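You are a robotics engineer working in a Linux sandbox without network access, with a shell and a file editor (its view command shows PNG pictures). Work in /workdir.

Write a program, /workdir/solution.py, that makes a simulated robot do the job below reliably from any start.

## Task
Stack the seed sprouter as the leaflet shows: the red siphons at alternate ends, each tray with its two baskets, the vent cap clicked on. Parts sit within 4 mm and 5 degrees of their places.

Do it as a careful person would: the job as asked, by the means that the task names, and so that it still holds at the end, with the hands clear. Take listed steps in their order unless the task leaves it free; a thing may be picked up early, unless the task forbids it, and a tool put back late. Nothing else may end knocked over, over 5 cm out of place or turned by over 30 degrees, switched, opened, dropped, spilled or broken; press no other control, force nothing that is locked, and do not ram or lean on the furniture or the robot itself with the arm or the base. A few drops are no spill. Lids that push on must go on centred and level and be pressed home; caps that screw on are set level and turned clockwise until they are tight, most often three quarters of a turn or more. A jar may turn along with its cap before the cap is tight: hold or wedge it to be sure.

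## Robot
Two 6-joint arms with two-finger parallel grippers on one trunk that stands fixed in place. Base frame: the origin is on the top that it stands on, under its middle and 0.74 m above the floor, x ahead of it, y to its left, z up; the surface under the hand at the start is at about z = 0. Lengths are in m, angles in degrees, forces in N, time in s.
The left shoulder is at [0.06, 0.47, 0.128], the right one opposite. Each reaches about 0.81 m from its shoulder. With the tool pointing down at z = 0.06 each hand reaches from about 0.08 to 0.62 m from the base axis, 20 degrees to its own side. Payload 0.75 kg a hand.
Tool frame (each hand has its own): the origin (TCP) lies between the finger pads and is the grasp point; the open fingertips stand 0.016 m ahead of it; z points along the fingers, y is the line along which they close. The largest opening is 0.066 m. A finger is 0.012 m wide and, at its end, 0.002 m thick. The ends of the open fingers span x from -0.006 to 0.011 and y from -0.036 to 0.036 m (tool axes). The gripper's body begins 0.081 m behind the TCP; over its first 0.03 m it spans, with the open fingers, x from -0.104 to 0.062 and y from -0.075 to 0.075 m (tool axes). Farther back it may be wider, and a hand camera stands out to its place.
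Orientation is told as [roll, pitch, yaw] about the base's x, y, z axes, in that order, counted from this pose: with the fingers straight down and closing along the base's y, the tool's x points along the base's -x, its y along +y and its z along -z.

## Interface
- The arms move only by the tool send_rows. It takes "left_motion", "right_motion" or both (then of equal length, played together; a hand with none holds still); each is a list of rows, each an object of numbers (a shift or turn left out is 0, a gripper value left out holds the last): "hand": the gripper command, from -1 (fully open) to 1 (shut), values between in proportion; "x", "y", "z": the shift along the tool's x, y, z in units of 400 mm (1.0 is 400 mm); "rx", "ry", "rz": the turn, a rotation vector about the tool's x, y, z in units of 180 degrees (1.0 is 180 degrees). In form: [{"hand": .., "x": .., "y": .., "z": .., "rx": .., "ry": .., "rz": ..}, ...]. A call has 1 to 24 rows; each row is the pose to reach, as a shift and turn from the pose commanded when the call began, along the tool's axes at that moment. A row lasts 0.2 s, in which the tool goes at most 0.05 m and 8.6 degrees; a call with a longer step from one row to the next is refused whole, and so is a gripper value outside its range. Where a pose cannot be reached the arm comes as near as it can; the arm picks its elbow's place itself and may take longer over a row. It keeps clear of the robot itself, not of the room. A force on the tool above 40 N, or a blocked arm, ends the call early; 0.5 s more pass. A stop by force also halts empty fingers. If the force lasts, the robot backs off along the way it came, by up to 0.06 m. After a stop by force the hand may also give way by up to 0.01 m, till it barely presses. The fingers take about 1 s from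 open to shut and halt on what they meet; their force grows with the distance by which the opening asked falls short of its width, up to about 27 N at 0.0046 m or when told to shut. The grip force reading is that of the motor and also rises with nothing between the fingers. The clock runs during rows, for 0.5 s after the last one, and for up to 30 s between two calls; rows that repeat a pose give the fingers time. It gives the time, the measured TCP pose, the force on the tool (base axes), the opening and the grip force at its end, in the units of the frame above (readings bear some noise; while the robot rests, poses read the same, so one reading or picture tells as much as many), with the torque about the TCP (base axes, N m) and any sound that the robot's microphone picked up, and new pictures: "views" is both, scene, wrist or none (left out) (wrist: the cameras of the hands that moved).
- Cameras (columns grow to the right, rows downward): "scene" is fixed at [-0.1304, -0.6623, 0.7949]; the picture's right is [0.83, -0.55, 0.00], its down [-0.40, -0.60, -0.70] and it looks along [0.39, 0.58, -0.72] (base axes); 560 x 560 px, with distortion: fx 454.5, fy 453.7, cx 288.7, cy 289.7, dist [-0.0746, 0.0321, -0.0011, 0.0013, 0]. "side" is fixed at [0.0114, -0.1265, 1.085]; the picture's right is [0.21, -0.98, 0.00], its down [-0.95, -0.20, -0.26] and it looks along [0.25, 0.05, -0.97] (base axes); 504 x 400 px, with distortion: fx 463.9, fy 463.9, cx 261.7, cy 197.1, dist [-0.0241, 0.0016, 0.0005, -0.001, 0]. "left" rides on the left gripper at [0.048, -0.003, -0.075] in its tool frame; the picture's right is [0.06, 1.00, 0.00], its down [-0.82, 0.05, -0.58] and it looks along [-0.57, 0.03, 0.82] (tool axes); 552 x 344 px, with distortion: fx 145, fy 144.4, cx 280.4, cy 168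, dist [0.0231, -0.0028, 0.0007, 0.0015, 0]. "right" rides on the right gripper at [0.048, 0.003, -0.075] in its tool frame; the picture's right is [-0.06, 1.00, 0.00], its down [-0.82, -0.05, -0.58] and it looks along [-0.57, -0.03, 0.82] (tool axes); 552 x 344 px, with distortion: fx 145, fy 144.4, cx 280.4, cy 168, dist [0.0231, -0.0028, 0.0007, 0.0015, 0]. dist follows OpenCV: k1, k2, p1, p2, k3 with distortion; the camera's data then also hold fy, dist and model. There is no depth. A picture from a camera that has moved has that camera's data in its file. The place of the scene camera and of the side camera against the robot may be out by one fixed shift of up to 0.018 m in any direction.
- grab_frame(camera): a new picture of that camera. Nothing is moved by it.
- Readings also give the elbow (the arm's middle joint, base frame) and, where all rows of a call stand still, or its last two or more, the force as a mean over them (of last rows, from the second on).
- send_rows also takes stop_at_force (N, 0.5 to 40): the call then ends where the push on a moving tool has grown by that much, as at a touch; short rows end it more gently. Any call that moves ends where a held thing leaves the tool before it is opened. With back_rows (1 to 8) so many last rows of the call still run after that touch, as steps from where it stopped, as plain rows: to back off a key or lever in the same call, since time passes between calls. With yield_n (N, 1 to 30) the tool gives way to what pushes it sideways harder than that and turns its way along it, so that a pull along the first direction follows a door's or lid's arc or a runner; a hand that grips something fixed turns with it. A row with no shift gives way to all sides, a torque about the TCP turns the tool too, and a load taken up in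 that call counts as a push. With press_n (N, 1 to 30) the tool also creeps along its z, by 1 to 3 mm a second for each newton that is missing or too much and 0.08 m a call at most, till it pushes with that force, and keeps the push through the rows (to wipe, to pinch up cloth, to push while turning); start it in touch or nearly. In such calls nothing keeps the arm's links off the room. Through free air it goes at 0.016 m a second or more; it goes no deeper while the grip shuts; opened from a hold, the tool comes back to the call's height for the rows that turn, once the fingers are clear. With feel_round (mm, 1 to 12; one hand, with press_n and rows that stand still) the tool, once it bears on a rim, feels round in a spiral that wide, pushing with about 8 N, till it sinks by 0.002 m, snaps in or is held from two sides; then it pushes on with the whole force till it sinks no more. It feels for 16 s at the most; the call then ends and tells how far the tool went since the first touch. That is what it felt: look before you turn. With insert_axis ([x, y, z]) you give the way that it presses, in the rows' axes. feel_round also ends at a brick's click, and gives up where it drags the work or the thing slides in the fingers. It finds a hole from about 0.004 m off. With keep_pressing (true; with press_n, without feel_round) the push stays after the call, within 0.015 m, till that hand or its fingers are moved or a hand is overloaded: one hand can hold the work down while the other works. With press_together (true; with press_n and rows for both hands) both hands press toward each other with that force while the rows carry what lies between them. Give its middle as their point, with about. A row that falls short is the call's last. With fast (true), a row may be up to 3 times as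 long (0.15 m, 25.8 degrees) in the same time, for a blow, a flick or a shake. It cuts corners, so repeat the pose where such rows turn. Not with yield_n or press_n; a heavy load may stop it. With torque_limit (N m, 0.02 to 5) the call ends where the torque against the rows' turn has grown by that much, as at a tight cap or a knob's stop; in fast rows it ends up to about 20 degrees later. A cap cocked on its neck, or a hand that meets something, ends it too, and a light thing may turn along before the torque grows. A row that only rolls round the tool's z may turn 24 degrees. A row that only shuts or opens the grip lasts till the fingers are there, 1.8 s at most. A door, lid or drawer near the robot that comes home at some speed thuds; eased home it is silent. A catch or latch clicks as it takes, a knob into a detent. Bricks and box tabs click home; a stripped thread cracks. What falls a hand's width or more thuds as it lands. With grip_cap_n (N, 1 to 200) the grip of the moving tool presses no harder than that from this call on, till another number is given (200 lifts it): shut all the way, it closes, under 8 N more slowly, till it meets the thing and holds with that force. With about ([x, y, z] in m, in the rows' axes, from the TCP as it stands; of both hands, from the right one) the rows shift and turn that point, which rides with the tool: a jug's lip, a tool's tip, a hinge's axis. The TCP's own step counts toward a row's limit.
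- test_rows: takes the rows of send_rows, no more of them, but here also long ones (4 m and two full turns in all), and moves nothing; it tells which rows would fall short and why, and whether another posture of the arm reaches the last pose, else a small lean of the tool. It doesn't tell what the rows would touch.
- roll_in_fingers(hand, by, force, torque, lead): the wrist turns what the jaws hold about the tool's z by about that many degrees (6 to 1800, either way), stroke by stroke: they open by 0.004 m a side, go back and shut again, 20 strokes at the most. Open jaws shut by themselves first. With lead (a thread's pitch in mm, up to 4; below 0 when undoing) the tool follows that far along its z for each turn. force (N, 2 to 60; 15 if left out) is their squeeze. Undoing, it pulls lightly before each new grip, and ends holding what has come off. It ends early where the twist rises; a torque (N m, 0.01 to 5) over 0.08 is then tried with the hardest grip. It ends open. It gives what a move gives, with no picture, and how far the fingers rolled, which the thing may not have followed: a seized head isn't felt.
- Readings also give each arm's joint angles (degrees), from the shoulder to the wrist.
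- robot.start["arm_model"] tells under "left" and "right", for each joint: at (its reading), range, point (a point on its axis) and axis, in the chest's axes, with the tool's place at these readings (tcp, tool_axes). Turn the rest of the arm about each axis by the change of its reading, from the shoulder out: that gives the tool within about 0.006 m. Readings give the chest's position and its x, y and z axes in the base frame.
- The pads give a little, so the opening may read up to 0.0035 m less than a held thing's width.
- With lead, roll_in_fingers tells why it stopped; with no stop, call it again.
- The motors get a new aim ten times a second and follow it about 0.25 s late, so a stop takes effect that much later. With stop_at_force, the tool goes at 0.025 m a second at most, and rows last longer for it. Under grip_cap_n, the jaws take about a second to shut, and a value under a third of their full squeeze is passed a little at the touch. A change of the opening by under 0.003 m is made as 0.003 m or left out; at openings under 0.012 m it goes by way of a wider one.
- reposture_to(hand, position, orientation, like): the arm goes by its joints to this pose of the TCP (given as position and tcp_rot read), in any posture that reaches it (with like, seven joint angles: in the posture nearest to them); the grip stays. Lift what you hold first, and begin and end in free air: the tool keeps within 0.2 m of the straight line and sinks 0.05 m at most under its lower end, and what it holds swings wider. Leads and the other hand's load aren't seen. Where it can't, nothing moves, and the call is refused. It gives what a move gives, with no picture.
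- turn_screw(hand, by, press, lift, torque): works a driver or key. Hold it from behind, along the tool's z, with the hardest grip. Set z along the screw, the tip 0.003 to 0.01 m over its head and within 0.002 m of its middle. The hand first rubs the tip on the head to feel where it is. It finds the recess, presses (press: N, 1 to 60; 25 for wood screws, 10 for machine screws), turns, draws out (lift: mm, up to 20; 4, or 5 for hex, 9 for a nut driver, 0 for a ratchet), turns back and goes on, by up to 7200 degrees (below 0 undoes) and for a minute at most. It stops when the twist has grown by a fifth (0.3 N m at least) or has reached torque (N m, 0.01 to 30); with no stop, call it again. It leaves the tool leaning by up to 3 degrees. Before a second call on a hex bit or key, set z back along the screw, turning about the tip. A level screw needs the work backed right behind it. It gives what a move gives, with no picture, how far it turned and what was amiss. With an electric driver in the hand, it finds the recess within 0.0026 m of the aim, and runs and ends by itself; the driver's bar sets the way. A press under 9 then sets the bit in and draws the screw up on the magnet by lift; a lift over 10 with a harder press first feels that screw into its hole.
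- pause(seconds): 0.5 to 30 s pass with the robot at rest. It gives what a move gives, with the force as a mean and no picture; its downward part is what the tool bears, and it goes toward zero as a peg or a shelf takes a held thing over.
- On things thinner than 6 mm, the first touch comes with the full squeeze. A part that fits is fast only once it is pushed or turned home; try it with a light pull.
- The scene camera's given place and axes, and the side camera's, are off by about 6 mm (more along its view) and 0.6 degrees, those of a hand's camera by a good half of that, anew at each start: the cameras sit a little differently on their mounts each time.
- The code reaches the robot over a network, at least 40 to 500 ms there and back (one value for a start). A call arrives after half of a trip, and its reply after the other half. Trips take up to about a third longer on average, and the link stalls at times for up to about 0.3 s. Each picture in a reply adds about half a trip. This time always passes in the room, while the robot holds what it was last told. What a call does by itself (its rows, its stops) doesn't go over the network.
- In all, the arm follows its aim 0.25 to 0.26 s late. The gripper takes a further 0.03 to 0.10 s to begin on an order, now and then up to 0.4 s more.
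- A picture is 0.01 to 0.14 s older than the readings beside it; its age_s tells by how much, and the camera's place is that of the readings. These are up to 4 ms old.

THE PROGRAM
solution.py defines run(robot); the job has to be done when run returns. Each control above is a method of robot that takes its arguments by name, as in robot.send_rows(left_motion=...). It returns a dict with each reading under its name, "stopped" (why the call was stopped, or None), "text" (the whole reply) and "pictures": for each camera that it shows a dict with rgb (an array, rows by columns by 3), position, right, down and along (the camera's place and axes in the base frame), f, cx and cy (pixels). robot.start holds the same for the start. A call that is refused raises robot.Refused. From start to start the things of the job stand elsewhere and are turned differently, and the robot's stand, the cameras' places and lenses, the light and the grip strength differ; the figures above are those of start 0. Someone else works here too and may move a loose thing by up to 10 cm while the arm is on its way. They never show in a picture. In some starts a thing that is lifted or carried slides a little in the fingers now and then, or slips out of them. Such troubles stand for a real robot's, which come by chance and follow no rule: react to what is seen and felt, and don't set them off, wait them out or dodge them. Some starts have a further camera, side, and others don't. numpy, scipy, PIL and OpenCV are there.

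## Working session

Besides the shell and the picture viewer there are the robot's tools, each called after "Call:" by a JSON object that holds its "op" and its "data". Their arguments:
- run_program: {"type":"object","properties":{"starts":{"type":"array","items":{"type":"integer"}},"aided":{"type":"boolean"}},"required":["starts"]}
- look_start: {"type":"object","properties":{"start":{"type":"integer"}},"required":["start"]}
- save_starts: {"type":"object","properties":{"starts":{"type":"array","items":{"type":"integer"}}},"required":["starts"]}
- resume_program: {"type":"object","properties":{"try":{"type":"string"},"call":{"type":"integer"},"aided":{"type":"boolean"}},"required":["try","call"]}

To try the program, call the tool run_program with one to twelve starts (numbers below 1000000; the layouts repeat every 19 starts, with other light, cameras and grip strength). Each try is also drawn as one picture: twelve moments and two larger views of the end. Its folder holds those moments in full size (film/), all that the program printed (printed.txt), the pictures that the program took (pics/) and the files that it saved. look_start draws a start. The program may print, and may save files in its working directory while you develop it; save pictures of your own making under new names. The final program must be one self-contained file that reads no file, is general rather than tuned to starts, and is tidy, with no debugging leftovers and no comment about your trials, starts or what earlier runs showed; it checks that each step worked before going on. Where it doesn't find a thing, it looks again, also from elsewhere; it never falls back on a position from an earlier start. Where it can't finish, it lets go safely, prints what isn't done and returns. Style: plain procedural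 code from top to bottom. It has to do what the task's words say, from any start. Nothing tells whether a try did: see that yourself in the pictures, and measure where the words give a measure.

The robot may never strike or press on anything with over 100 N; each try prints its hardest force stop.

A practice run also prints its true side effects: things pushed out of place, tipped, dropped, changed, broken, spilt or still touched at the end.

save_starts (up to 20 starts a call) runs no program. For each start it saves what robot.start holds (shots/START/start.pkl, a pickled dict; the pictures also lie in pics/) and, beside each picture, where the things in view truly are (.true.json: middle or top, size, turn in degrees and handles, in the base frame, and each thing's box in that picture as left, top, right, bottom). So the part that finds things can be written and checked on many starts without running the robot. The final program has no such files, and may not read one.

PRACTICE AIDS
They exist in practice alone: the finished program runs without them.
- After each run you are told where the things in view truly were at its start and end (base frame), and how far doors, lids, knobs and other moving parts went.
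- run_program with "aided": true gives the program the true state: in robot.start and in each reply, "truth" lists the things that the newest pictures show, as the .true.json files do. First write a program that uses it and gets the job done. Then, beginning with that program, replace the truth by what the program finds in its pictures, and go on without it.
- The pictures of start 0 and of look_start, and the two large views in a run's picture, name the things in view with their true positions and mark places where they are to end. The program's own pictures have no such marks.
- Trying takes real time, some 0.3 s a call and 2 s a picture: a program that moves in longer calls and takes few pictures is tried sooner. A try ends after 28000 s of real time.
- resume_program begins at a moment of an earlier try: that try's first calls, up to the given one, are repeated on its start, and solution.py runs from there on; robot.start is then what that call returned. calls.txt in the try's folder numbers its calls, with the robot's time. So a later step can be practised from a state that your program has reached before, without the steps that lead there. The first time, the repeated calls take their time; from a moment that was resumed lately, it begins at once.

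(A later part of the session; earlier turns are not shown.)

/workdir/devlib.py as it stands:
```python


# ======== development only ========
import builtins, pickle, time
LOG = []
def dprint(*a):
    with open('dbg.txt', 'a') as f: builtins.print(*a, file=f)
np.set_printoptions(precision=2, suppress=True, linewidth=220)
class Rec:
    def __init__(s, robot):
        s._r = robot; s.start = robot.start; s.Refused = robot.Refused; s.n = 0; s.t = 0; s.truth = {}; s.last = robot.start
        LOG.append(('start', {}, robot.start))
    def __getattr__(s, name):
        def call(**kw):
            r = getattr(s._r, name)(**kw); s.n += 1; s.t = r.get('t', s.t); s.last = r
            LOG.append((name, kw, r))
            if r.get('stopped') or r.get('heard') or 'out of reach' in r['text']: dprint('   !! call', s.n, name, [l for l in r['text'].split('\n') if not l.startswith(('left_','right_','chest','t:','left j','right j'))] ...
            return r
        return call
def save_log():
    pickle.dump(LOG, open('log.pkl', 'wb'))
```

Call:
{"op": "run_program", "data": {"starts": [88,89,90], "aided": true}}

```text
start 88: the program ran to its end; ended at 957 s after 332 calls; force stops 0; side effects: none; picture: runs/027_start88/film.png
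truly, at the start (base frame, m): sprouter dish middle [0.336, -0.013, 0.026], turned -88.0 degrees; sprouter tray middle [0.208, 0.215, 0.023], turned -75.0 degrees; siphon cap middle [0.314, 0.14, 0.015], turned -73.0 degrees; green seed basket middle [0.524, 0.288, 0.015], turned 127.0 degrees; green seed basket middle [0.648, 0.089, 0.015], turned -88.0 degrees; sprouter tray middle [0.145, -0.235, 0.023], turned -120.0 degrees; siphon cap middle [0.214, 0.051, 0.015], turned -104.0 degrees; orange seed basket middle [0.526, 0.039, 0.015], turned 4.0 degrees; orange seed basket middle [0.468, -0.082, 0.015], turned 83.0 degrees; sprouter tray middle [0.401, 0.196, 0.023], turned -95.0 degrees; siphon cap middle [0.208, -0.051, 0.015], turned -74.0 degrees; purple seed basket middle [0.438, -0.192, 0.015], turned 21.0 degrees; purple seed basket middle [0.459, -0.311, 0.015], turned -13.0 degrees; sprouter lid middle [0.313, -0.282, 0.014], turned -73.0 degrees; vent cap middle [0.141, -0.093, 0.011], turned -67.0 degrees; sprouter leaflet middle [0.626, -0.285, 0.133], turned -91.0 degrees
truly, at the end (base frame, m): sprouter dish middle [0.336, -0.013, 0.026], turned -88.0 degrees; sprouter tray middle [0.337, -0.012, 0.07], turned -89.0 degrees; siphon cap middle [0.307, 0.125, 0.009], turned -29.0 degrees; green seed basket middle [0.335, 0.043, 0.071], turned -88.0 degrees; green seed basket middle [0.337, -0.019, 0.071], turned -90.0 degrees; sprouter tray middle [0.145, -0.235, 0.023], turned -120.0 degrees; siphon cap middle [0.214, 0.051, 0.015], turned -104.0 degrees; orange seed basket middle [0.526, 0.039, 0.015], turned 4.0 degrees; orange seed basket middle [0.468, -0.082, 0.015], turned 83.0 degrees; sprouter tray middle [0.401, 0.194, 0.023],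 turned -96.0 degrees; siphon cap middle [0.208, -0.051, 0.015], turned -74.0 degrees; purple seed basket middle [0.438, -0.192, 0.015], turned 21.0 degrees; purple seed basket middle [0.459, -0.311, 0.015], turned -13.0 degrees; sprouter lid middle [0.313, -0.282, 0.014], turned -73.0 degrees; vent cap middle [0.141, -0.093, 0.011], turned -67.0 degrees; sprouter leaflet middle [0.626, -0.285, 0.133], turned -91.0 degrees
the tray has slipped; trying again
the tray lies the other way round; trying again
the green basket has slipped; trying again
the siphon has slipped; trying again
the siphon is not where it was; trying again
the fingers did not close on the siphon; trying again
the siphon is not where it was; trying again
the siphon is not where it was; trying again
the siphon is not where it was; trying again
the siphon is not where it was; trying again
the siphon is not where it was; trying again
the siphon is not where it was; trying again
the siphon is not where it was; trying again
Not stacked: siphon, tray, orange basket, orange basket, siphon, tray, purple basket, purple basket, siphon, lid, vent cap

start 89: the program ran to its end; ended at 1682 s after 672 calls; force stops 0; side effects: none; picture: runs/027_start89/film.png
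truly, at the start (base frame, m): sprouter dish middle [0.312, 0.024, 0.026], turned -88.0 degrees; sprouter tray middle [0.068, 0.244, 0.023], turned 158.0 degrees; siphon cap middle [0.217, 0.187, 0.015], turned 135.0 degrees; green seed basket middle [0.53, 0.312, 0.015], turned 115.0 degrees; green seed basket middle [0.544, 0.16, 0.015], turned 84.0 degrees; sprouter tray middle [0.197, -0.264, 0.023], turned 95.0 degrees; siphon cap middle [0.105, 0.085, 0.015], turned 163.0 degrees; orange seed basket middle [0.445, 0.139, 0.015], turned -11.0 degrees; orange seed basket middle [0.432, 0.017, 0.015], turned 6.0 degrees; sprouter tray middle [0.32, 0.293, 0.023], turned -84.0 degrees; siphon cap middle [0.11, 0.027, 0.015], turned 20.0 degrees; purple seed basket middle [0.433, -0.194, 0.015], turned 4.0 degrees; purple seed basket middle [0.368, -0.38, 0.015], turned -118.0 degrees; sprouter lid middle [0.319, -0.182, 0.014], turned -89.0 degrees; vent cap middle [0.177, -0.075, 0.011], turned 119.0 degrees; sprouter leaflet middle [0.59, -0.208, 0.133], turned -87.0 degrees
truly, at the end (base frame, m): sprouter dish middle [0.312, 0.024, 0.026], turned -88.0 degrees; sprouter tray middle [0.313, 0.023, 0.07], turned -88.0 degrees; siphon cap middle [0.312, 0.086, 0.112], turned -29.0 degrees; green seed basket middle [0.311, 0.08, 0.071], turned -89.0 degrees; green seed basket middle [0.314, 0.015, 0.071], turned 92.0 degrees; sprouter tray middle [0.313, 0.022, 0.111], turned 92.0 degrees; siphon cap middle [0.315, -0.041, 0.071], turned -171.0 degrees; orange seed basket middle [0.317, -0.035, 0.112], turned 92.0 degrees; orange seed basket middle [0.313, 0.029, 0.112], turned -88.0 degrees; sprouter tray middle [0.314, 0.022, 0.152], turned -88.0 degrees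; siphon cap middle [0.231, -0.026, 0.01], turned 64.0 degrees; purple seed basket middle [0.314, 0.014, 0.153], turned 92.0 degrees; purple seed basket middle [0.312, 0.079, 0.153], turned 92.0 degrees; sprouter lid middle [0.319, -0.182, 0.014], turned -89.0 degrees; vent cap middle [0.177, -0.075, 0.011], turned 119.0 degrees
the orange basket has slipped; going on
the tray has slipped; trying again
the siphon has slipped; trying again
the siphon is not where it was; trying again
the left arm has no free way; trying again
the left arm has no free way; trying again
the left arm has no free way; trying again
the left arm has no free way; trying again
the left arm has no free way; trying again
the left arm has no free way; trying again
the left arm has no free way; trying again
the left arm has no free way; trying again
the left arm has no free way; trying again
the left arm has no free way
the left arm has no free way
the left arm has no free way
Not stacked: siphon, lid, vent cap

start 90: the program ran to its end; ended at 2932 s after 1503 calls; force stops 0; side effects: none; picture: runs/027_start90/film.png
truly, at the start (base frame, m): sprouter dish middle [0.272, -0.082, 0.026], turned -93.0 degrees; sprouter tray middle [0.135, 0.122, 0.023], turned -17.0 degrees; siphon cap middle [0.135, -0.042, 0.015], turned 69.0 degrees; green seed basket middle [0.479, 0.226, 0.015], turned 151.0 degrees; green seed basket middle [0.42, 0.105, 0.015], turned -12.0 degrees; sprouter tray middle [0.203, -0.307, 0.023], turned -83.0 degrees; siphon cap middle [0.168, -0.084, 0.015], turned -173.0 degrees; orange seed basket middle [0.411, -0.005, 0.015], turned -103.0 degrees; orange seed basket middle [0.402, -0.131, 0.015], turned 4.0 degrees; sprouter tray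 middle [0.296, 0.148, 0.023], turned -88.0 degrees; siphon cap middle [0.161, -0.178, 0.015], turned 148.0 degrees; purple seed basket middle [0.42, -0.245, 0.015], turned -1.0 degrees; purple seed basket middle [0.327, -0.46, 0.015], turned -123.0 degrees; sprouter lid middle [0.327, -0.29, 0.014], turned -90.0 degrees; vent cap middle [0.073, -0.225, 0.011], turned 180.0 degrees; sprouter leaflet middle [0.58, -0.359, 0.133], turned -92.0 degrees
truly, at the end (base frame, m): sprouter dish middle [0.276, -0.082, 0.026], turned -91.0 degrees; sprouter tray middle [0.279, -0.08, 0.152], turned -91.0 degrees; siphon cap middle [0.279, -0.017, 0.112], turned -22.0 degrees; green seed basket middle [0.28, -0.026, 0.071], turned 89.0 degrees; green seed basket middle [0.278, -0.088, 0.071], turned 90.0 degrees; sprouter tray middle [0.278, -0.081, 0.111], turned 89.0 degrees; siphon cap middle [0.249, -0.336, 0.015], turned 12.0 degrees; orange seed basket middle [0.28, -0.073, 0.112], turned 89.0 degrees; orange seed basket middle [0.278, -0.136, 0.112], turned 89.0 degrees; sprouter tray middle [0.277, -0.081, 0.07], turned -91.0 degrees; siphon cap middle [0.276, -0.145, 0.071], turned 100.0 degrees; purple seed basket middle [0.28, -0.023, 0.153], turned 89.0 degrees; purple seed basket middle [0.279, -0.086, 0.153], turned 89.0 degrees; sprouter lid middle [0.327, -0.29, 0.014], turned -90.0 degrees; vent cap middle [0.073, -0.225, 0.011], turned 180.0 degrees; sprouter leaflet middle [0.58, -0.359, 0.133], turned -92.0 degrees
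the tray has slipped; trying again
the green basket has slipped; trying again
the siphon has slipped; trying again
the siphon does not go home; trying again
the siphon does not go home; trying again
the siphon does not go home; trying again
the siphon does not go home; trying again
the siphon does not go home; trying again
the siphon does not go home; trying again
the siphon does not go home; trying again
the siphon does not go home; trying again
the siphon does not go home; trying again
the siphon does not go home; trying again
the siphon does not go home; trying again
Not stacked: siphon, lid, vent cap
```

```bash
cd /workdir; wc -l src/*.py; cat build.sh; ls runs | tail -8
```

```text
  263 src/p1_geometry.py
  163 src/p2_arm.py
  243 src/p3_vision.py
  215 src/p4_find.py
  232 src/p5_motion.py
  173 src/p6_plan.py
  150 src/p7_look.py
  378 src/p8_task.py
 1817 total
#!/bin/bash
cd /workdir; cat src/p*.py devlib.py "$@" > solution.py; python -m pyflakes solution.py 2>/dev/null; python -c "import ast;ast.parse(open('solution.py').read())"
025_start87
026_start76
026_start80
026_start82
026_start84
027_start88
027_start89
027_start90
```

```bash
cd /workdir; cat src/p1*.py src/p2*.py
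```

```text
"""Stack the seed sprouter: three trays with baskets and siphons, the lid and the vent cap.

The hand cameras find the parts by their outlines. One Kalman filter holds the
places of the parts and the errors of both arms, and every picture refines it.
Lengths are in metres and angles in radians; a pose is a 4 x 4 matrix.
"""
import cv2
import numpy as np
from numpy.linalg import inv, norm
from scipy.linalg import block_diag
from scipy.optimize import linear_sum_assignment
from scipy.spatial import ConvexHull
from scipy.spatial.transform import Rotation

MM = 1e-3
DEG = np.pi / 180
X, Y, Z = np.eye(3)


class Trouble(Exception):
    """A step did not work."""


# ---------------------------------------------------------------- poses and shapes

def pose(shift=(0, 0, 0), turn=(0, 0, 0)):
    T = np.eye(4)
    T[:3, :3] = cv2.Rodrigues(np.array(turn, float))[0]
    T[:3, 3] = shift
    return T


def upright(x, y, z=0.0, yaw=0.0):
    return pose((x, y, z), Z * yaw)


def raised(T, height):
    return pose(Z * height) @ T


def twist(T):
    """The shift and the rotation vector of a pose."""
    return np.r_[T[:3, 3], Rotation.from_matrix(T[:3, :3]).as_rotvec()]


def adjoint(T):
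    """Carries a small twist from the frame T into the frame that T is given in."""
    R = T[:3, :3]
    return np.block([[R, np.cross(T[:3, 3], R.T).T], [np.zeros((3, 3)), R]])


def apply(T, points):
    return points @ T[:3, :3].T + T[:3, 3]


def yaw_of(T):
    return np.arctan2(T[1, 0], T[0, 0])


def tilt_of(T):
    return np.arccos(min(T[2, 2], 1.0))


def wrap(angle):
    return (angle + np.pi) % (2 * np.pi) - np.pi


def spread(across, up, tilt, yaw):
    """The covariance of a pose, from deviations in mm and degrees."""
    return np.diag([across * MM, across * MM, up * MM, tilt * DEG, tilt * DEG, yaw * DEG]) ** 2


def ring(length, width, radius, z):
    """A level rectangle with round corners, from measures in mm."""
    points = []
    for k, (sx, sy) in enumerate(((1, 1), (-1, 1), (-1, -1), (1, -1))):
        for a in np.linspace(k, k + 1, 5) * np.pi / 2:
            points.append((sx * (length / 2 - radius) + radius * np.cos(a),
                           sy * (width / 2 - radius) + radius * np.sin(a), z))
    return np.array(points) * MM


def disc(diameter, z):
    a = np.arange(24) * np.pi / 12
    return np.c_[diameter / 2 * np.cos(a), diameter / 2 * np.sin(a), np.full(24, z)] * MM


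def solid(*rings):
    """The convex hull of the rings: corners, face planes, and edges with their two faces."""
    corners = np.vstack(rings)
    hull = ConvexHull(corners)
    planes = hull.equations
    edges = [(face[k - 2], face[k - 1], i, beside[k])
             for i, (face, beside) in enumerate(zip(hull.simplices, hull.neighbors))
             for k in range(3)
             if beside[k] > i and planes[i, :3] @ planes[beside[k], :3] < 1 - 1e-7]
    return dict(corners=corners, planes=planes, edges=np.array(edges),
                faces=np.unique(planes.round(6), axis=0), middle=corners.mean(0))


def outline(shape, eye, step):
    """Points along the outline of a solid seen from eye, with their tangents and normals."""
    front = shape["planes"][:, :3] @ eye + shape["planes"][:, 3] > 0
    edges = shape["edges"][front[shape["edges"][:, 2]] != front[shape["edges"][:, 3]]]
    first = shape["corners"][edges[:, 0]]
    along = shape["corners"][edges[:, 1]] - first
    length = norm(along, axis=1)
    end = np.cumsum(length)
    s = np.arange(step / 2, length.sum(), step)
    k = np.searchsorted(end, s)
    tangent = along[k] / length[k, None]
    points = first[k] + tangent * (length[k] - end[k] + s)[:, None]
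    normal = np.cross(tangent, points - eye)
    normal *= np.sign(((points - shape["middle"]) * normal).sum(1))[:, None]
    return points, tangent, normal / (norm(normal, axis=1)[:, None] + 1e-12)


def silhouette(pieces, eye, step):
    """The outline of a thing that is made of several solids."""
    parts = []
    for piece in pieces:
        points, tangent, normal = outline(piece, eye, step)
        clear = np.ones(len(points), bool)
        for other in pieces:
            if other is not piece:
                clear &= np.isinf(entry(other, eye, points + normal * step / 2))
        parts.append(np.c_[points, tangent, normal][clear])
    return np.hsplit(np.vstack(parts), 3)


def entry(shape, eye, points):
    """Where the rays from eye to the points enter a solid: 1 is at the point, inf is a miss."""
    faces = shape["faces"]
    slope = (points - eye) @ faces[:, :3].T
    t = -(faces[:, :3] @ eye + faces[:, 3]) / np.where(slope == 0, 1e-12, slope)
    enter = np.where(slope < 0, t, -np.inf).max(1)
    leave = np.where(slope >= 0, t, np.inf).min(1)
    return np.where((enter < leave) & (leave > 0), enter, np.inf)


def distance(shape, points):
    """How far points lie outside a solid, at the least."""
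    return (points @ shape["faces"][:, :3].T + shape["faces"][:, 3]).max(-1)


# ---------------------------------------------------------------- the parts

# A part's frame stands at the middle of its foot. A tray's stub is at its +x end.
SHAPES = {
    "dish": [solid(ring(175.8, 91.6, 5.7, 51.3), ring(175.8, 92, 5.7, 6)),
             solid(ring(199.5, 116, 14, 9.2), ring(197, 115.5, 14, 1.8))],
    "tray": [solid(ring(175.4, 91.6, 5.7, 45.5), ring(175.4, 91.6, 5.7, 6), ring(168, 84.5, 3, 0))],
    "lid": [solid(ring(178, 92.1, 6.7, 7), ring(178, 92.1, 6.7, 5), ring(168, 84, 3, 0))],
    "basket": [solid(ring(55.6, 83, 7, 14.5), ring(49.2, 76.2, 3.7, 0.5)),
               solid(ring(6.5, 21, 1, 2), ring(6.5, 21, 1, 30))],
    "siphon": [solid(disc(19, 0), disc(19, 24.5), disc(13.5, 29))],
    "cap": [solid(disc(32.2, 0), disc(31.1, 20))],
}
BODIES = {
    "dish": solid(ring(176, 92, 5.5, 52), ring(200, 116, 12, 9), ring(200, 116, 12, 0)),
    "tray": SHAPES["tray"][0],
    "lid": solid(ring(176, 92, 6.5, 7), ring(176, 92, 6.5, 0), disc(22, 27)),
    "basket": solid(ring(55, 83, 6, 14.5), ring(55, 83, 6, 0), ring(6, 25, 1, 30)),
    "siphon": SHAPES["siphon"][0],
    "cap": SHAPES["cap"][0],
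    "leaflet": solid(ring(420, 193, 1, 0), ring(420, 4, 1, 265) + Y * 45 * MM),
    "foot": solid(disc(115, 0), disc(110, 110)),
    "pole": solid(disc(50, 100), disc(50, 700) - X * 0.2),
    "turret": solid(disc(200, 0), disc(200, 25), disc(130, 170)),
}
# For the search: length, width and height of a part's upper and lower edge, in mm.
OUTLINES = {
    "dish": ((175.5, 91.5, 51.5), (199, 116, 5)),
    "tray": ((175.5, 91.5, 45.5), (175.5, 91.5, 4)),
    "lid": ((176, 92, 7), (176, 92, 5)),
    "basket": ((55, 83, 14.5), (55, 83, 5)),
    "siphon": ((19, 19, 25), (19, 19, 0)),
    "cap": ((32, 32, 20.5), (32, 32, 0)),
}
ROUND = ("siphon", "cap")
# Each sort of part: its kind, how many there are, the channel in which it stands out
# from the mat, and its tint (red against green, yellow against blue).
SORTS = {
    "lid": ("lid", 1, "green", (-0.41, 0.26)),
    "orange basket": ("basket", 2, "orange", (0.53, 0.6)),
    "green basket": ("basket", 2, "green", (-0.31, 0.23)),
    "purple basket": ("basket", 2, "purple", (0.33, -0.25)),
    "siphon": ("siphon", 3, "red", (1.2, 0.68)),
    "dish": ("dish", 1, "pale", (0.1, 0.13)),
    "tray": ("tray", 3, "pale", (0.0, 0.03)),
    "vent cap": ("cap", 1, "white", (0.05, 0.02)),
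}
CHANNELS = {
    "pale": (1 / 3, 1 / 3, 1 / 3),
    "white": (0.5, -0.5, 1),
    "green": (-0.5, 1, -0.5),
    "orange": (1, 0, -1),
    "purple": (0.5, -1, 0.5),
    "red": (1, -1, 0),
}
COLOURLESS = ("pale", "white")

STUB = np.array([63.5, 0, 27]) * MM

# One finger as convex pieces, in mm: tool x, distance outward from the pad, tool z.
FINGER = [
    [(x, t, z) for xs, ts, z in (((-1.5, 8), (0, 2), 16), ((-16, 18), (6, 25), -36),
                                 ((-20, 18), (7, 25), -59)) for x in xs for t in ts],
    [(x, t, z) for x, z in ((18, -38), (21.5, -43), (24, -49), (23.5, -55), (18, -60))
     for t in (6, 26)],
    [(x, t, z) for x in (-20, 18) for t, z in ((7, -59), (26, -59), (7, -81), (42, -81))],
]


def finger_pieces(width):
    return [(np.array(piece) * MM + Y * width / 2) * (1, side, 1)
            for side in (-1, 1) for piece in FINGER]


# ---------------------------------------------------------------- the filter

# A node is a dict whose pose "T" is estimated; "at" gives its rows in the covariance.
FILTER = dict(nodes=[], cov=np.zeros((0, 0)))
THINGS = []


def add_node(node, T, cov):
    n = len(FILTER["cov"])
    FILTER["cov"] = np.pad(FILTER["cov"], (0, 6))
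    FILTER["nodes"].append(node)
    node["at"] = slice(n, n + 6)
    reset_node(node, T, cov)
    return node


def reset_node(node, T, cov):
    node["T"] = T
    FILTER["cov"][node["at"]] = 0
    FILTER["cov"][:, node["at"]] = 0
    loosen_node(node, cov)


def loosen_node(node, cov):
    FILTER["cov"][node["at"], node["at"]] += cov


def update_filter(jacobian, prior, shift, posterior):
    """Takes in that the twist jacobian @ state, of covariance prior, was found to be shift."""
    gain = np.linalg.solve(prior, jacobian @ FILTER["cov"]).T
    change = gain @ shift
    cov = FILTER["cov"] - gain @ (prior - posterior) @ gain.T
    FILTER["cov"] = (cov + cov.T) / 2
    for node in FILTER["nodes"]:
        node["T"] = node["T"] @ pose(*change[node["at"]].reshape(2, 3))


def narrow_filter(jacobian, cov, shift=0.0):
    """Takes in that the twist jacobian @ state is shift, to within cov."""
    prior = jacobian @ FILTER["cov"] @ jacobian.T
    posterior = inv(inv(prior) + inv(cov))
    update_filter(jacobian, prior, (posterior @ inv(cov) * shift).sum(1), posterior)


# ---------------------------------------------------------------- the arms

# Joints: waist, shoulder, elbow, forearm roll, wrist pitch, wrist roll; all 0 points straight up.
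AXES = (Z, Y, Y, Z, Y, Z)
DOWN = np.diag([-1.0, 1.0, -1.0])
OPEN = 0.066
ARMS = {}


def make_arm(start, name):
    model = start["arm_model"][name]
    points = np.array(model["point"] + [model["tcp"]]) + start["chest position"]
    upper, fore, hand = (norm(points[b] - points[a]) for a, b in ((1, 3), (3, 5), (5, 7)))
    arm = dict(name=name, side=np.sign(points[1, 1]), shoulder=points[1], held=None,
               offsets=(0, 0, upper, fore, 0, 0), lengths=(upper, fore, hand),
               trim=np.zeros((2, 6)), synced=False, resting=False, snapped=False, plan=None)
    take_readings(arm, start)
    arm["mount"] = inv(arm["read"]) @ camera_pose(start["pictures"][name])
    errors = [spread(4, 4, 1.0, 0.1)]
    for axis, offset in zip(AXES, (1.5, 2, 2, 2.5, 2.5, 3)):
        errors.append(np.diag(np.r_[np.full(3, 0.6 * MM), (0.2 + axis * offset) * DEG]) ** 2)
    errors += [spread(3, 3, 0.4, 0.4), spread(0, 0, 0, 0)]
    arm["errors"] = [add_node({}, np.eye(4), cov) for cov in errors]
    # The joints' errors largely cancel at the fingertips.
    frames = chain(arm, arm["q"])
    jacobian = np.zeros((3, len(FILTER["cov"])))
    for node, frame in zip(arm["errors"], frames[:7]):
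        jacobian[:, node["at"]] = adjoint(inv(frames[7]) @ frame)[:3]
    narrow_filter(jacobian, np.eye(3) * (5 * MM) ** 2)
    return arm


def chain(arm, q, true=True):
    """The frames of the base, the six links and the tool: as they truly lie, or as read."""
    errors = [node["T"] for node in arm["errors"]] if true else [np.eye(4)] * 7
    frames = [pose(arm["shoulder"]) @ errors[0]]
    for axis, offset, angle, error in zip(AXES, arm["offsets"], q, errors[1:]):
        frames.append(frames[-1] @ pose(Z * offset, axis * angle) @ error)
    return frames + [frames[-1] @ pose(Z * arm["lengths"][2])]


def tool_pose(arm):
    return chain(arm, arm["q"])[-1]


def model_joints(arm, T):
    """The joints of the error-free arm for a tool pose; stretched if it is out of reach."""
    upper, fore, hand = arm["lengths"]
    wrist = T[:3, 3] - hand * T[:3, 2] - arm["shoulder"]
    bend = np.arccos(np.clip((wrist @ wrist - upper ** 2 - fore ** 2) / (2 * upper * fore), -1, 1))
    waist = np.arctan2(wrist[1], wrist[0])
    lean = np.arctan2(norm(wrist[:2]), wrist[2])
    lean -= np.arctan2(fore * np.sin(bend), upper + fore * np.cos(bend))
    R = (pose(turn=Z * waist) @ pose(turn=Y * (lean + bend)))[:3, :3].T @ T[:3, :3]
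    return np.array([waist, lean, bend, np.arctan2(R[1, 2], R[0, 2]),
                     np.arccos(np.clip(R[2, 2], -1, 1)), np.arctan2(R[2, 1], -R[2, 0])])


def true_joints(arm, T, rounds):
    """The readings at which the tool truly stands at T."""
    aim = T
    q = model_joints(arm, aim)
    for _ in range(rounds):
        aim = chain(arm, q, true=False)[-1] @ inv(chain(arm, q)[-1]) @ T
        q = model_joints(arm, aim)
    return q


def joints_for(arm, T, rounds=3):
    q = true_joints(arm, T, rounds)
    return q if room_in_joints(q) > 0 else None


def reach(arm, T):
    q = joints_for(arm, T)
    if q is None:
        raise Trouble(f"the {arm['name']} arm does not reach")
    return q


def room_in_joints(q):
    low = np.array([-140, -50, 14, -120, 15, -171]) * DEG
    high = np.array([140, 78, 155, 120, 122, 171]) * DEG
    return min((q - low).min(), (high - q).min())


def take_readings(arm, reply):
    name = arm["name"]
    arm["read"] = pose(reply[name + "_position"])
    turn = Rotation.from_euler("xyz", reply[name + "_tcp_rot"], degrees=True)
    arm["read"][:3, :3] = turn.as_matrix() @ DOWN
    arm["q"] = model_joints(arm, arm["read"])
    arm["width"], arm["push"] = reply[name + "_width"], reply[name + "_force"][2]
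    arm["snapped"] |= "snap" in str(reply.get("heard"))


def lead(arm, q, way):
    """How far each joint's command has to lie from it to move it up (way 1), down (-1) or not (0)."""
    out = arm["lengths"][0] * np.sin(q[1]) + arm["lengths"][1] * np.sin(q[1] + q[2])
    up = np.array([0.1, 0.3 - 1.2 * out, 0, 0.15, 0.15, 0.12]) * DEG + arm["trim"][0]
    down = np.array([-0.1, -0.15 - 5 * out, -0.8, -0.15, -0.3, -0.2]) * DEG + arm["trim"][1]
    return (up + down) / 2 + way * (up - down) / 2


def reposture(robot, arm, q):
    """Goes to the joints q by a command that does not depend on the one before."""
    order = q + lead(arm, q, np.sign(q - arm["q"]))
    T = chain(arm, order, true=False)[-1]
    angles = Rotation.from_matrix(T[:3, :3] @ DOWN).as_euler("xyz", degrees=True)
    reply = robot.reposture_to(hand=arm["name"], position=T[:3, 3].tolist(),
                               orientation=angles.tolist())
    take_readings(arm, reply)
    arm.update(order=order, synced=not reply["stopped"])


def send(robot, arm, orders):
    """Commands the joints orders, one a row."""
    for first in range(0, len(orders), 24):
        part = orders[first:first + 24]
        base = inv(chain(arm, arm["order"], true=False)[-1])
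        steps = [twist(base @ chain(arm, q, true=False)[-1]) / np.repeat([0.4, np.pi], 3)
                 for q in part]
        rows = [dict(zip(("x", "y", "z", "rx", "ry", "rz"), step.tolist())) for step in steps]
        reply = robot.send_rows(**{arm["name"] + "_motion": rows})
        take_readings(arm, reply)
        arm["order"] = part[-1]
        if reply["stopped"] or "out of reach" in reply["text"]:
            arm.update(order=arm["q"], synced=False)
            raise Trouble(f"the {arm['name']} arm was stopped on its way")


def follow(robot, arm, path, step=40 * MM, learn=True):
    """Moves through the joint readings in path, at most step a row.

    A joint that is to stand still is commanded to the middle of its friction, where it sticks best.
    """
    orders, before = [arm["order"]], arm["q"]
    for q in path:
        way = np.sign(q - before) * (abs(q - before) > 1e-5)
        begin, end = before + lead(arm, before, way), q + lead(arm, q, way)
        count = rows_needed(arm, before, q, step)
        for order in np.linspace(begin, end, count + 1)[1:]:
            parts = rows_needed(arm, orders[-1], order, 48 * MM, 8.4 * DEG)
            orders += list(np.linspace(orders[-1], order, parts + 1)[1:])
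        before = q
    send(robot, arm, orders[1:] + orders[-1:])
    if learn:
        missing = np.clip(path[-1] - arm["q"], -0.6 * DEG, 0.6 * DEG)
        arm["trim"] += 0.3 * missing * [way > 0, way < 0]


def rows_needed(arm, a, b, step, turn=7 * DEG):
    tools = [chain(arm, a + (b - a) * s, true=False)[-1] for s in np.linspace(0, 1, 5)]
    moves = [twist(inv(p) @ q) for p, q in zip(tools, tools[1:])]
    return 1 + int(4 * max(max(norm(m[:3]) / step, norm(m[3:]) / turn) for m in moves))


def set_grip(robot, arm, width):
    """Opens the fingers to width; 0 shuts them on what lies between."""
    row = dict(hand=float(np.clip(1 - 2 * width / OPEN, -1, 1)))
    take_readings(arm, robot.send_rows(**{arm["name"] + "_motion": [row]}))
```

```bash
cd /workdir; cat src/p8*.py
```

```text
# ---------------------------------------------------------------- taking and setting down

# How far a thing is over its seat when it first meets the part that takes it.
MOUTH = {"tray": 6 * MM, "lid": 6 * MM, "basket": 37 * MM, "siphon": 18 * MM, "cap": 18 * MM}
# How far its foot may seem to be over its seat, in mm: while it is held, and once it is let go.
PROUD = {"tray": (3.5, 2.8), "lid": (3.5, 4), "basket": (5.5, 5.5), "siphon": (5.5, 5.5)}
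# Where a thing is tried next when it is caught at the mouth: ahead and to the left, in mm.
NUDGES = ((1.4, 0), (-1.4, 0), (0, 1.2), (0, -1.2), (2.6, 0), (-2.6, 0), (0, 0))


def confirm(robot, arm, thing):
    """Looks whether a thing is still where it is thought to be."""
    before = thing["T"]
    loosen_node(thing, spread(1.5, 0, 0, 1.5))
    view = look(robot, arm)
    if is_gone(thing):
        if thing["base"] is TABLE or len(thing["tried"]) > 1:
            lose(thing)
            if discover(view, thing["sort"]):
                track(view)
        raise Trouble(f"the {thing['sort']} is not where it was")
    if before[:3, 0] @ thing["T"][:3, 0] < 0:
        raise Trouble(f"the {thing['sort']} lies the other way round")


def rise(robot, arm):
    glide(robot, arm, raised(tool_pose(arm), HOVER), 15 * MM)


def pick(robot, plan):
    arm, thing, grip = plan["arm"], plan["thing"], plan["grip"]
    depth = depth_of(thing, thing["base"])
    arm["plan"] = plan
    set_grip(robot, arm, plan["opening"])
    travel(robot, arm, reach(arm, hover(arm, thing["T"] @ grip)))
    confirm(robot, arm, thing)
    glide(robot, arm, raised(thing["T"] @ grip, depth))
    confirm(robot, arm, thing)
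    settle(robot, arm, raised(thing["T"] @ grip, depth), 2.5)
    glide(robot, arm, thing["T"] @ grip)
    settle(robot, arm, thing["T"] @ grip, 1.5)
    set_grip(robot, arm, 0)
    if not is_holding(arm):
        raise Trouble(f"the fingers did not close on the {thing['sort']}")
    if thing["base"] is TABLE:
        thing["home"] = thing["T"]
    # While it still stands, its height tells how far it is from the camera.
    loosen_node(thing, spread(1.2, 0.1, 0.4, 1.5))
    reset_node(thing, predict(look(robot, arm), thing)[0], spread(0.4, 0.3, 0.3, 0.4))
    thing["hand"], arm["held"] = arm, thing
    rise(robot, arm)
    thing.update(base=TABLE, inside=None)
    loosen_grip(arm, 0.3, 0.5)
    look(robot, arm)


def target(plan, lift):
    """The tool pose at which the held thing is by lift over its seat."""
    seat = pose(plan["nudge"]) @ plan["base"]["T"] @ plan["seat"]
    return raised(seat @ inv(in_hand(plan["arm"])), lift)


def misfit(plan):
    """The pose of a thing in the frame of its seat."""
    return inv(plan["base"]["T"] @ plan["seat"]) @ world_pose(plan["thing"])


def is_seated(plan):
    thing, T = plan["thing"], misfit(plan)
    high = apply(T, thing["body"]["corners"] * (1, 1, 0))[:, 2].max()
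    held, free = np.array(PROUD[thing["kind"]]) * MM
    if thing["hand"]:
        return high < held and norm(T[:2, 3]) < 4 * MM + norm(plan["nudge"])
    return high < free and norm(T[:2, 3]) < 4 * MM


def lower(robot, plan, mouth):
    """Brings the held thing to the mouth of its seat, and down in short steps while it follows."""
    arm, is_cap = plan["arm"], plan["thing"]["kind"] == "cap" and plan["base"] is not TABLE
    glide(robot, arm, target(plan, mouth + 6 * MM))
    look(robot, arm)
    settle(robot, arm, swung(arm, target(plan, mouth - 1 * MM), 7 * MM))
    lift = max(mouth - 7 * MM, -4 * MM) if mouth > 10 * MM else -4 * MM
    dip(robot, arm, target(plan, lift))
    if is_cap and misfit(plan)[2, 3] < lift + 3.5 * MM:
        glide(robot, arm, swung(arm, target(plan, 0), 5 * MM), 5 * MM)
        dip(robot, arm, target(plan, -3 * MM))
        press_home(robot, arm)
    while not is_cap and lift > -3 * MM and misfit(plan)[2, 3] < lift + 3.5 * MM:
        lift = max(lift - 8 * MM, -3 * MM)
        glide(robot, arm, target(plan, lift), 5 * MM, learn=False)
    if plan["thing"]["kind"] in TIERS:
        loosen_grip(arm, 0.5, 1.5)
    look(robot, arm, touched=True)


def insert(robot, plan):
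    """Lowers the held thing until it is home. If it is caught, it is tried a little to one side.

    A tier that stays on the rim is left there: once it is let go, the cameras see better what is amiss.
    """
    arm, thing, kind = plan["arm"], plan["thing"], plan["thing"]["kind"]
    mouth = MOUTH[kind]
    for attempt, (ahead, left) in enumerate(NUDGES):
        arm["snapped"] = False
        lower(robot, plan, mouth)
        if arm["snapped"] if kind == "cap" else is_seated(plan):
            return
        lean = (world_pose(thing) - plan["base"]["T"])[:3, 2] * (1, 1, 0)
        if kind in TIERS and misfit(plan)[2, 3] < mouth + 3 * MM and (norm(lean) < 1 * DEG or attempt > 1):
            return
        if kind in TIERS or kind == "basket" and norm(lean) > 1.5 * DEG:
            plan["nudge"] = plan["nudge"] + lean / norm(lean) * 1.2 * MM
        else:
            # Ahead is the hand's forward way; for a basket it is away from the divider.
            outward = plan["base"]["T"][:2, :2] @ plan["seat"][:2, 3]
            x, y = outward if kind == "basket" else -tool_pose(arm)[:2, 0]
            plan["nudge"] = apply(upright(0, 0, 0, np.arctan2(y, x)), np.array([ahead, left, 0]) * MM)
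        glide(robot, arm, raised(tool_pose(arm), mouth + 10 * MM - misfit(plan)[2, 3]))
        loosen_grip(arm, 0.5, 2)
        loosen_stack(1, 0.6)
        look(robot, arm, touched=True)
    raise Trouble(f"the {thing['sort']} does not go home")


def confirm_stack(robot, arm, base):
    for doubt in (0.7, 5):
        loosen_stack(doubt, doubt / 2)
        look(robot, arm)
        if not is_gone(base) or sum(map(in_sight, stacked())) > 1:
            return
    if base["kind"] == "dish":
        lose(base)
    raise Trouble("the stack is not where it was")


def inspect(robot, plan):
    """Looks whether a thing that was let go is in its seat."""
    thing = plan["thing"]
    thing["placed"] = True
    loosen_stack(1, 0.6)
    look(robot, plan["arm"])
    if not in_sight(thing):
        loosen_node(thing, spread(3, 3, 3, 3))
        look(robot, plan["arm"])
    if thing["kind"] in TIERS and not is_gone(thing):
        inspect_tier(robot, plan)
    else:
        thing["placed"] = thing["kind"] == "cap" or is_seated(plan) and not is_gone(thing)


def inspect_tier(robot, plan):
    """A tier that rides on the rim shows it best from the side. It is then aimed the other way next time."""
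    thing, base = plan["thing"], plan["base"]
    thing["placed"] = False
    loosen_node(thing, spread(0.5, 1, 1, 0.3))
    for arm in nearer_first():
        if look_from_front(robot, arm, thing):
            break
    if is_seated(plan):
        thing["placed"] = True
        jacobian = np.zeros((6, len(FILTER["cov"])))
        jacobian[:, thing["at"]] = np.eye(6)
        jacobian[:, base["at"]] = -adjoint(inv(thing["T"]) @ base["T"])
        narrow_filter(jacobian, spread(0.8, 0.2, 0.1, 0.6), -twist(misfit(plan)))
        for covered in [other for other in THINGS if other["inside"] is base]:
            forget(covered)
    else:
        offset = (thing["T"] - base["T"] @ plan["seat"])[:3, 3] * (1, 1, 0)
        thing["aim"] = plan["nudge"] - np.clip(offset / 2, -2 * MM, 2 * MM)


def place(robot, plan):
    arm, thing, base = plan["arm"], plan["thing"], plan["base"]
    aside = pose(-X * 30 * MM * (thing["kind"] in TIERS and base is not TABLE))
    travel(robot, arm, reach(arm, hover(arm, target(plan, 0) @ aside)))
    thing["inside"] = base if is_inside(thing, base) else None
    if base is TABLE:
        look(robot, arm)
        lower(robot, plan, 0)
    else:
        confirm_stack(robot, arm, base)
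        insert(robot, plan)
    let_go(robot, plan)
    rise(robot, arm)
    arm["plan"] = None
    if base is not TABLE:
        inspect(robot, plan)


def let_go(robot, plan):
    arm, thing, base = plan["arm"], plan["thing"], plan["base"]
    T = world_pose(thing)
    if base is TABLE:
        reset_node(thing, upright(*T[:2, 3], 0, yaw_of(T)), spread(2, 0.05, 0.02, 2))
    else:
        reset_node(thing, T, spread(1.2, 1.5, 1.2, 1.2))
    thing.update(hand=None, base=base)
    arm["held"] = None
    set_grip(robot, arm, plan["thickness"] + 12 * MM)


def park(robot, plan):
    """Sets the held thing down on a free spot, or else where it was taken from."""
    arm, thing = plan["arm"], plan["thing"]
    spots = list(free_spots(thing))
    for limit, places in ((3, spots), (np.inf, [thing["home"]] + spots)):
        for spot in places:
            cost, turn = best_turn(arm, thing, spot, TABLE, inv(in_hand(arm)), plan["opening"])
            spot = spot @ upright(0, 0, 0, turn)
            if cost < limit and way_to(arm, reach(arm, hover(arm, spot @ inv(in_hand(arm))))):
                place(robot, dict(plan, base=TABLE, seat=spot, nudge=np.zeros(3)))
                return
    raise Trouble(f"there is no room for the {thing['sort']}")


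def recover(robot):
    """After a trouble: lifts the hand clear, and sets down what it still holds."""
    for arm in ARMS.values():
        plan = arm["plan"]
        if plan is None:
            continue
        plan["thing"]["tried"].append(plan["key"])
        take_readings(arm, robot.pause(seconds=1))
        if arm["held"] and not is_holding(arm):
            lose(arm["held"])
            arm["held"] = None
        if not arm["held"]:
            set_grip(robot, arm, plan["opening"])
        if clearance(arm, arm["q"], carried_points(arm)) < 15 * MM:
            rise(robot, arm)
        if arm["held"]:
            find_dish(robot)
            park(robot, plan)
        arm["plan"] = None


# ---------------------------------------------------------------- the job

def find_dish(robot):
    if tiers():
        return
    search(robot, "dish", 1)
    if not of_sort("dish"):
        raise Trouble("the dish is not to be seen")
    dish = of_sort("dish")[0]
    dish["placed"] = True
    if dish["T"][1, 0] > 0:
        turn_about(dish)


def find_parts(robot, first):
    """Searches for those parts of the steps from first on whose places are not known."""
    needed = [sort for sort, _ in STEPS[first:]]
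    for sort in SORTS:
        if len(loose(sort)) < needed.count(sort):
            search(robot, sort, needed.count(sort))


def clear_the_way(robot):
    """Moves those parts aside that would be hard to get at once the stack has grown."""
    for sort in SORTS:
        for step, thing in assign(sort, 0):
            plan = choose(thing, step)
            if plan and plan["base"] is TABLE:
                try:
                    recover(robot)
                    pick(robot, plan)
                    place(robot, plan)
                except (Trouble, robot.Refused) as trouble:
                    print(f"{trouble}; going on")


def do_step(robot, step):
    sort = STEPS[step][0]
    recover(robot)
    find_parts(robot, step)
    if not loose(sort):
        raise Trouble(f"no {sort} is to be seen")
    astray = [thing for thing in loose(sort) if thing["base"] is not TABLE]
    thing = astray[0] if astray else assign(sort, step)[0][1]
    plan = choose(thing, step)
    if plan is None:
        lose(thing)
        raise Trouble(f"there is no way to the {sort}")
    pick(robot, plan)
    place(robot, plan)
    return thing["placed"]


def stack_up(robot):
    """Gives the steps that are not done."""
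    for step in range(len(STEPS)):
        for _ in range(10):
            try:
                if do_step(robot, step):
                    break
            except (Trouble, robot.Refused) as trouble:
                print(f"{trouble}; trying again")
        else:
            return STEPS[step:]
    return []


def lean_of_stack(robot):
    """Looks at the stack with both hands. Gives how far the lid is seen to be off the dish's axis."""
    for lowest in range(len(tiers())):
        loosen_stack(1.2, 0.4, lowest)
    dish, lid = tiers()[0], tiers()[-1]
    seen = False
    for arm in nearer_first():
        seen |= look_from_front(robot, arm, lid) and in_sight(dish) and in_sight(lid)
    offset = apply(inv(dish["T"]), lid["T"][:3, 3]) * (1, 1, 0)
    return dish["T"][:3, :3] @ offset if seen else np.zeros(3)


def nudge_lid(robot, shift):
    """Shuts the fingers on the vent cap a little to one side of it, which takes the lid along."""
    cap = of_sort("vent cap")[0]
    goal = upright(*(tiers()[-1]["T"] @ STEPS[-1][1])[:3, 3] + shift, np.arctan2(shift[1], shift[0]))
    point, _, [(_, _, opening, _)] = GRIPS["cap"]
    best = (np.inf, None, None)
    for pitch in np.array([0, 8, -8, 16, -16, 24, -24, 32, -32]) * DEG:
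        for spin in np.array([90, -90, 75, -75, 105, -105]) * DEG:
            for arm in ARMS.values():
                T = goal @ hand_at(*np.array(point) * MM, spin, pitch) @ inv(PAD)
                cost = (pitch / (16 * DEG)) ** 2 + 8 * abs(np.cos(spin))
                if cost < best[0]:
                    cost += stance_cost(arm, T, finger_points(opening * MM), [cap, tiers()[-1]], 22 * MM)
                    best = min(best, (cost, arm, T), key=lambda choice: choice[0])
    _, arm, T = best
    if arm is None:
        raise Trouble("there is no way to the vent cap")
    grip = inv(tiers()[-1]["T"]) @ T
    set_grip(robot, arm, opening * MM)
    travel(robot, arm, reach(arm, hover(arm, T)))
    look(robot, arm)
    glide(robot, arm, raised(tiers()[-1]["T"] @ grip, 22 * MM))
    look(robot, arm)
    glide(robot, arm, tiers()[-1]["T"] @ grip)
    settle(robot, arm, tiers()[-1]["T"] @ grip)
    set_grip(robot, arm, 0)
    set_grip(robot, arm, opening * MM)
    rise(robot, arm)


def straighten(robot):
    """Each tier has a little play on the one below. Where that adds up, the lid is brought back."""
    for _ in range(3):
        lean = lean_of_stack(robot)
        if norm(lean) < 1.3 * MM:
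            return
        nudge_lid(robot, -lean / norm(lean) * min(norm(lean) + 0.5 * MM, 4 * MM))


def run(robot):
    for name in ("left", "right"):
        ARMS[name] = make_arm(robot.start, name)
    left_over = STEPS
    try:
        survey(robot)
        find_dish(robot)
        find_parts(robot, 0)
        clear_the_way(robot)
        left_over = stack_up(robot)
        if not left_over:
            straighten(robot)
    except (Trouble, robot.Refused) as trouble:
        print(trouble)
    for _ in range(3):
        try:
            recover(robot)
            for arm in ARMS.values():
                rest(robot, arm)
            break
        except (Trouble, robot.Refused) as trouble:
            print(trouble)
    print("Not stacked: " + ", ".join(sort for sort, _ in left_over) if left_over else "The sprouter is stacked.")
```

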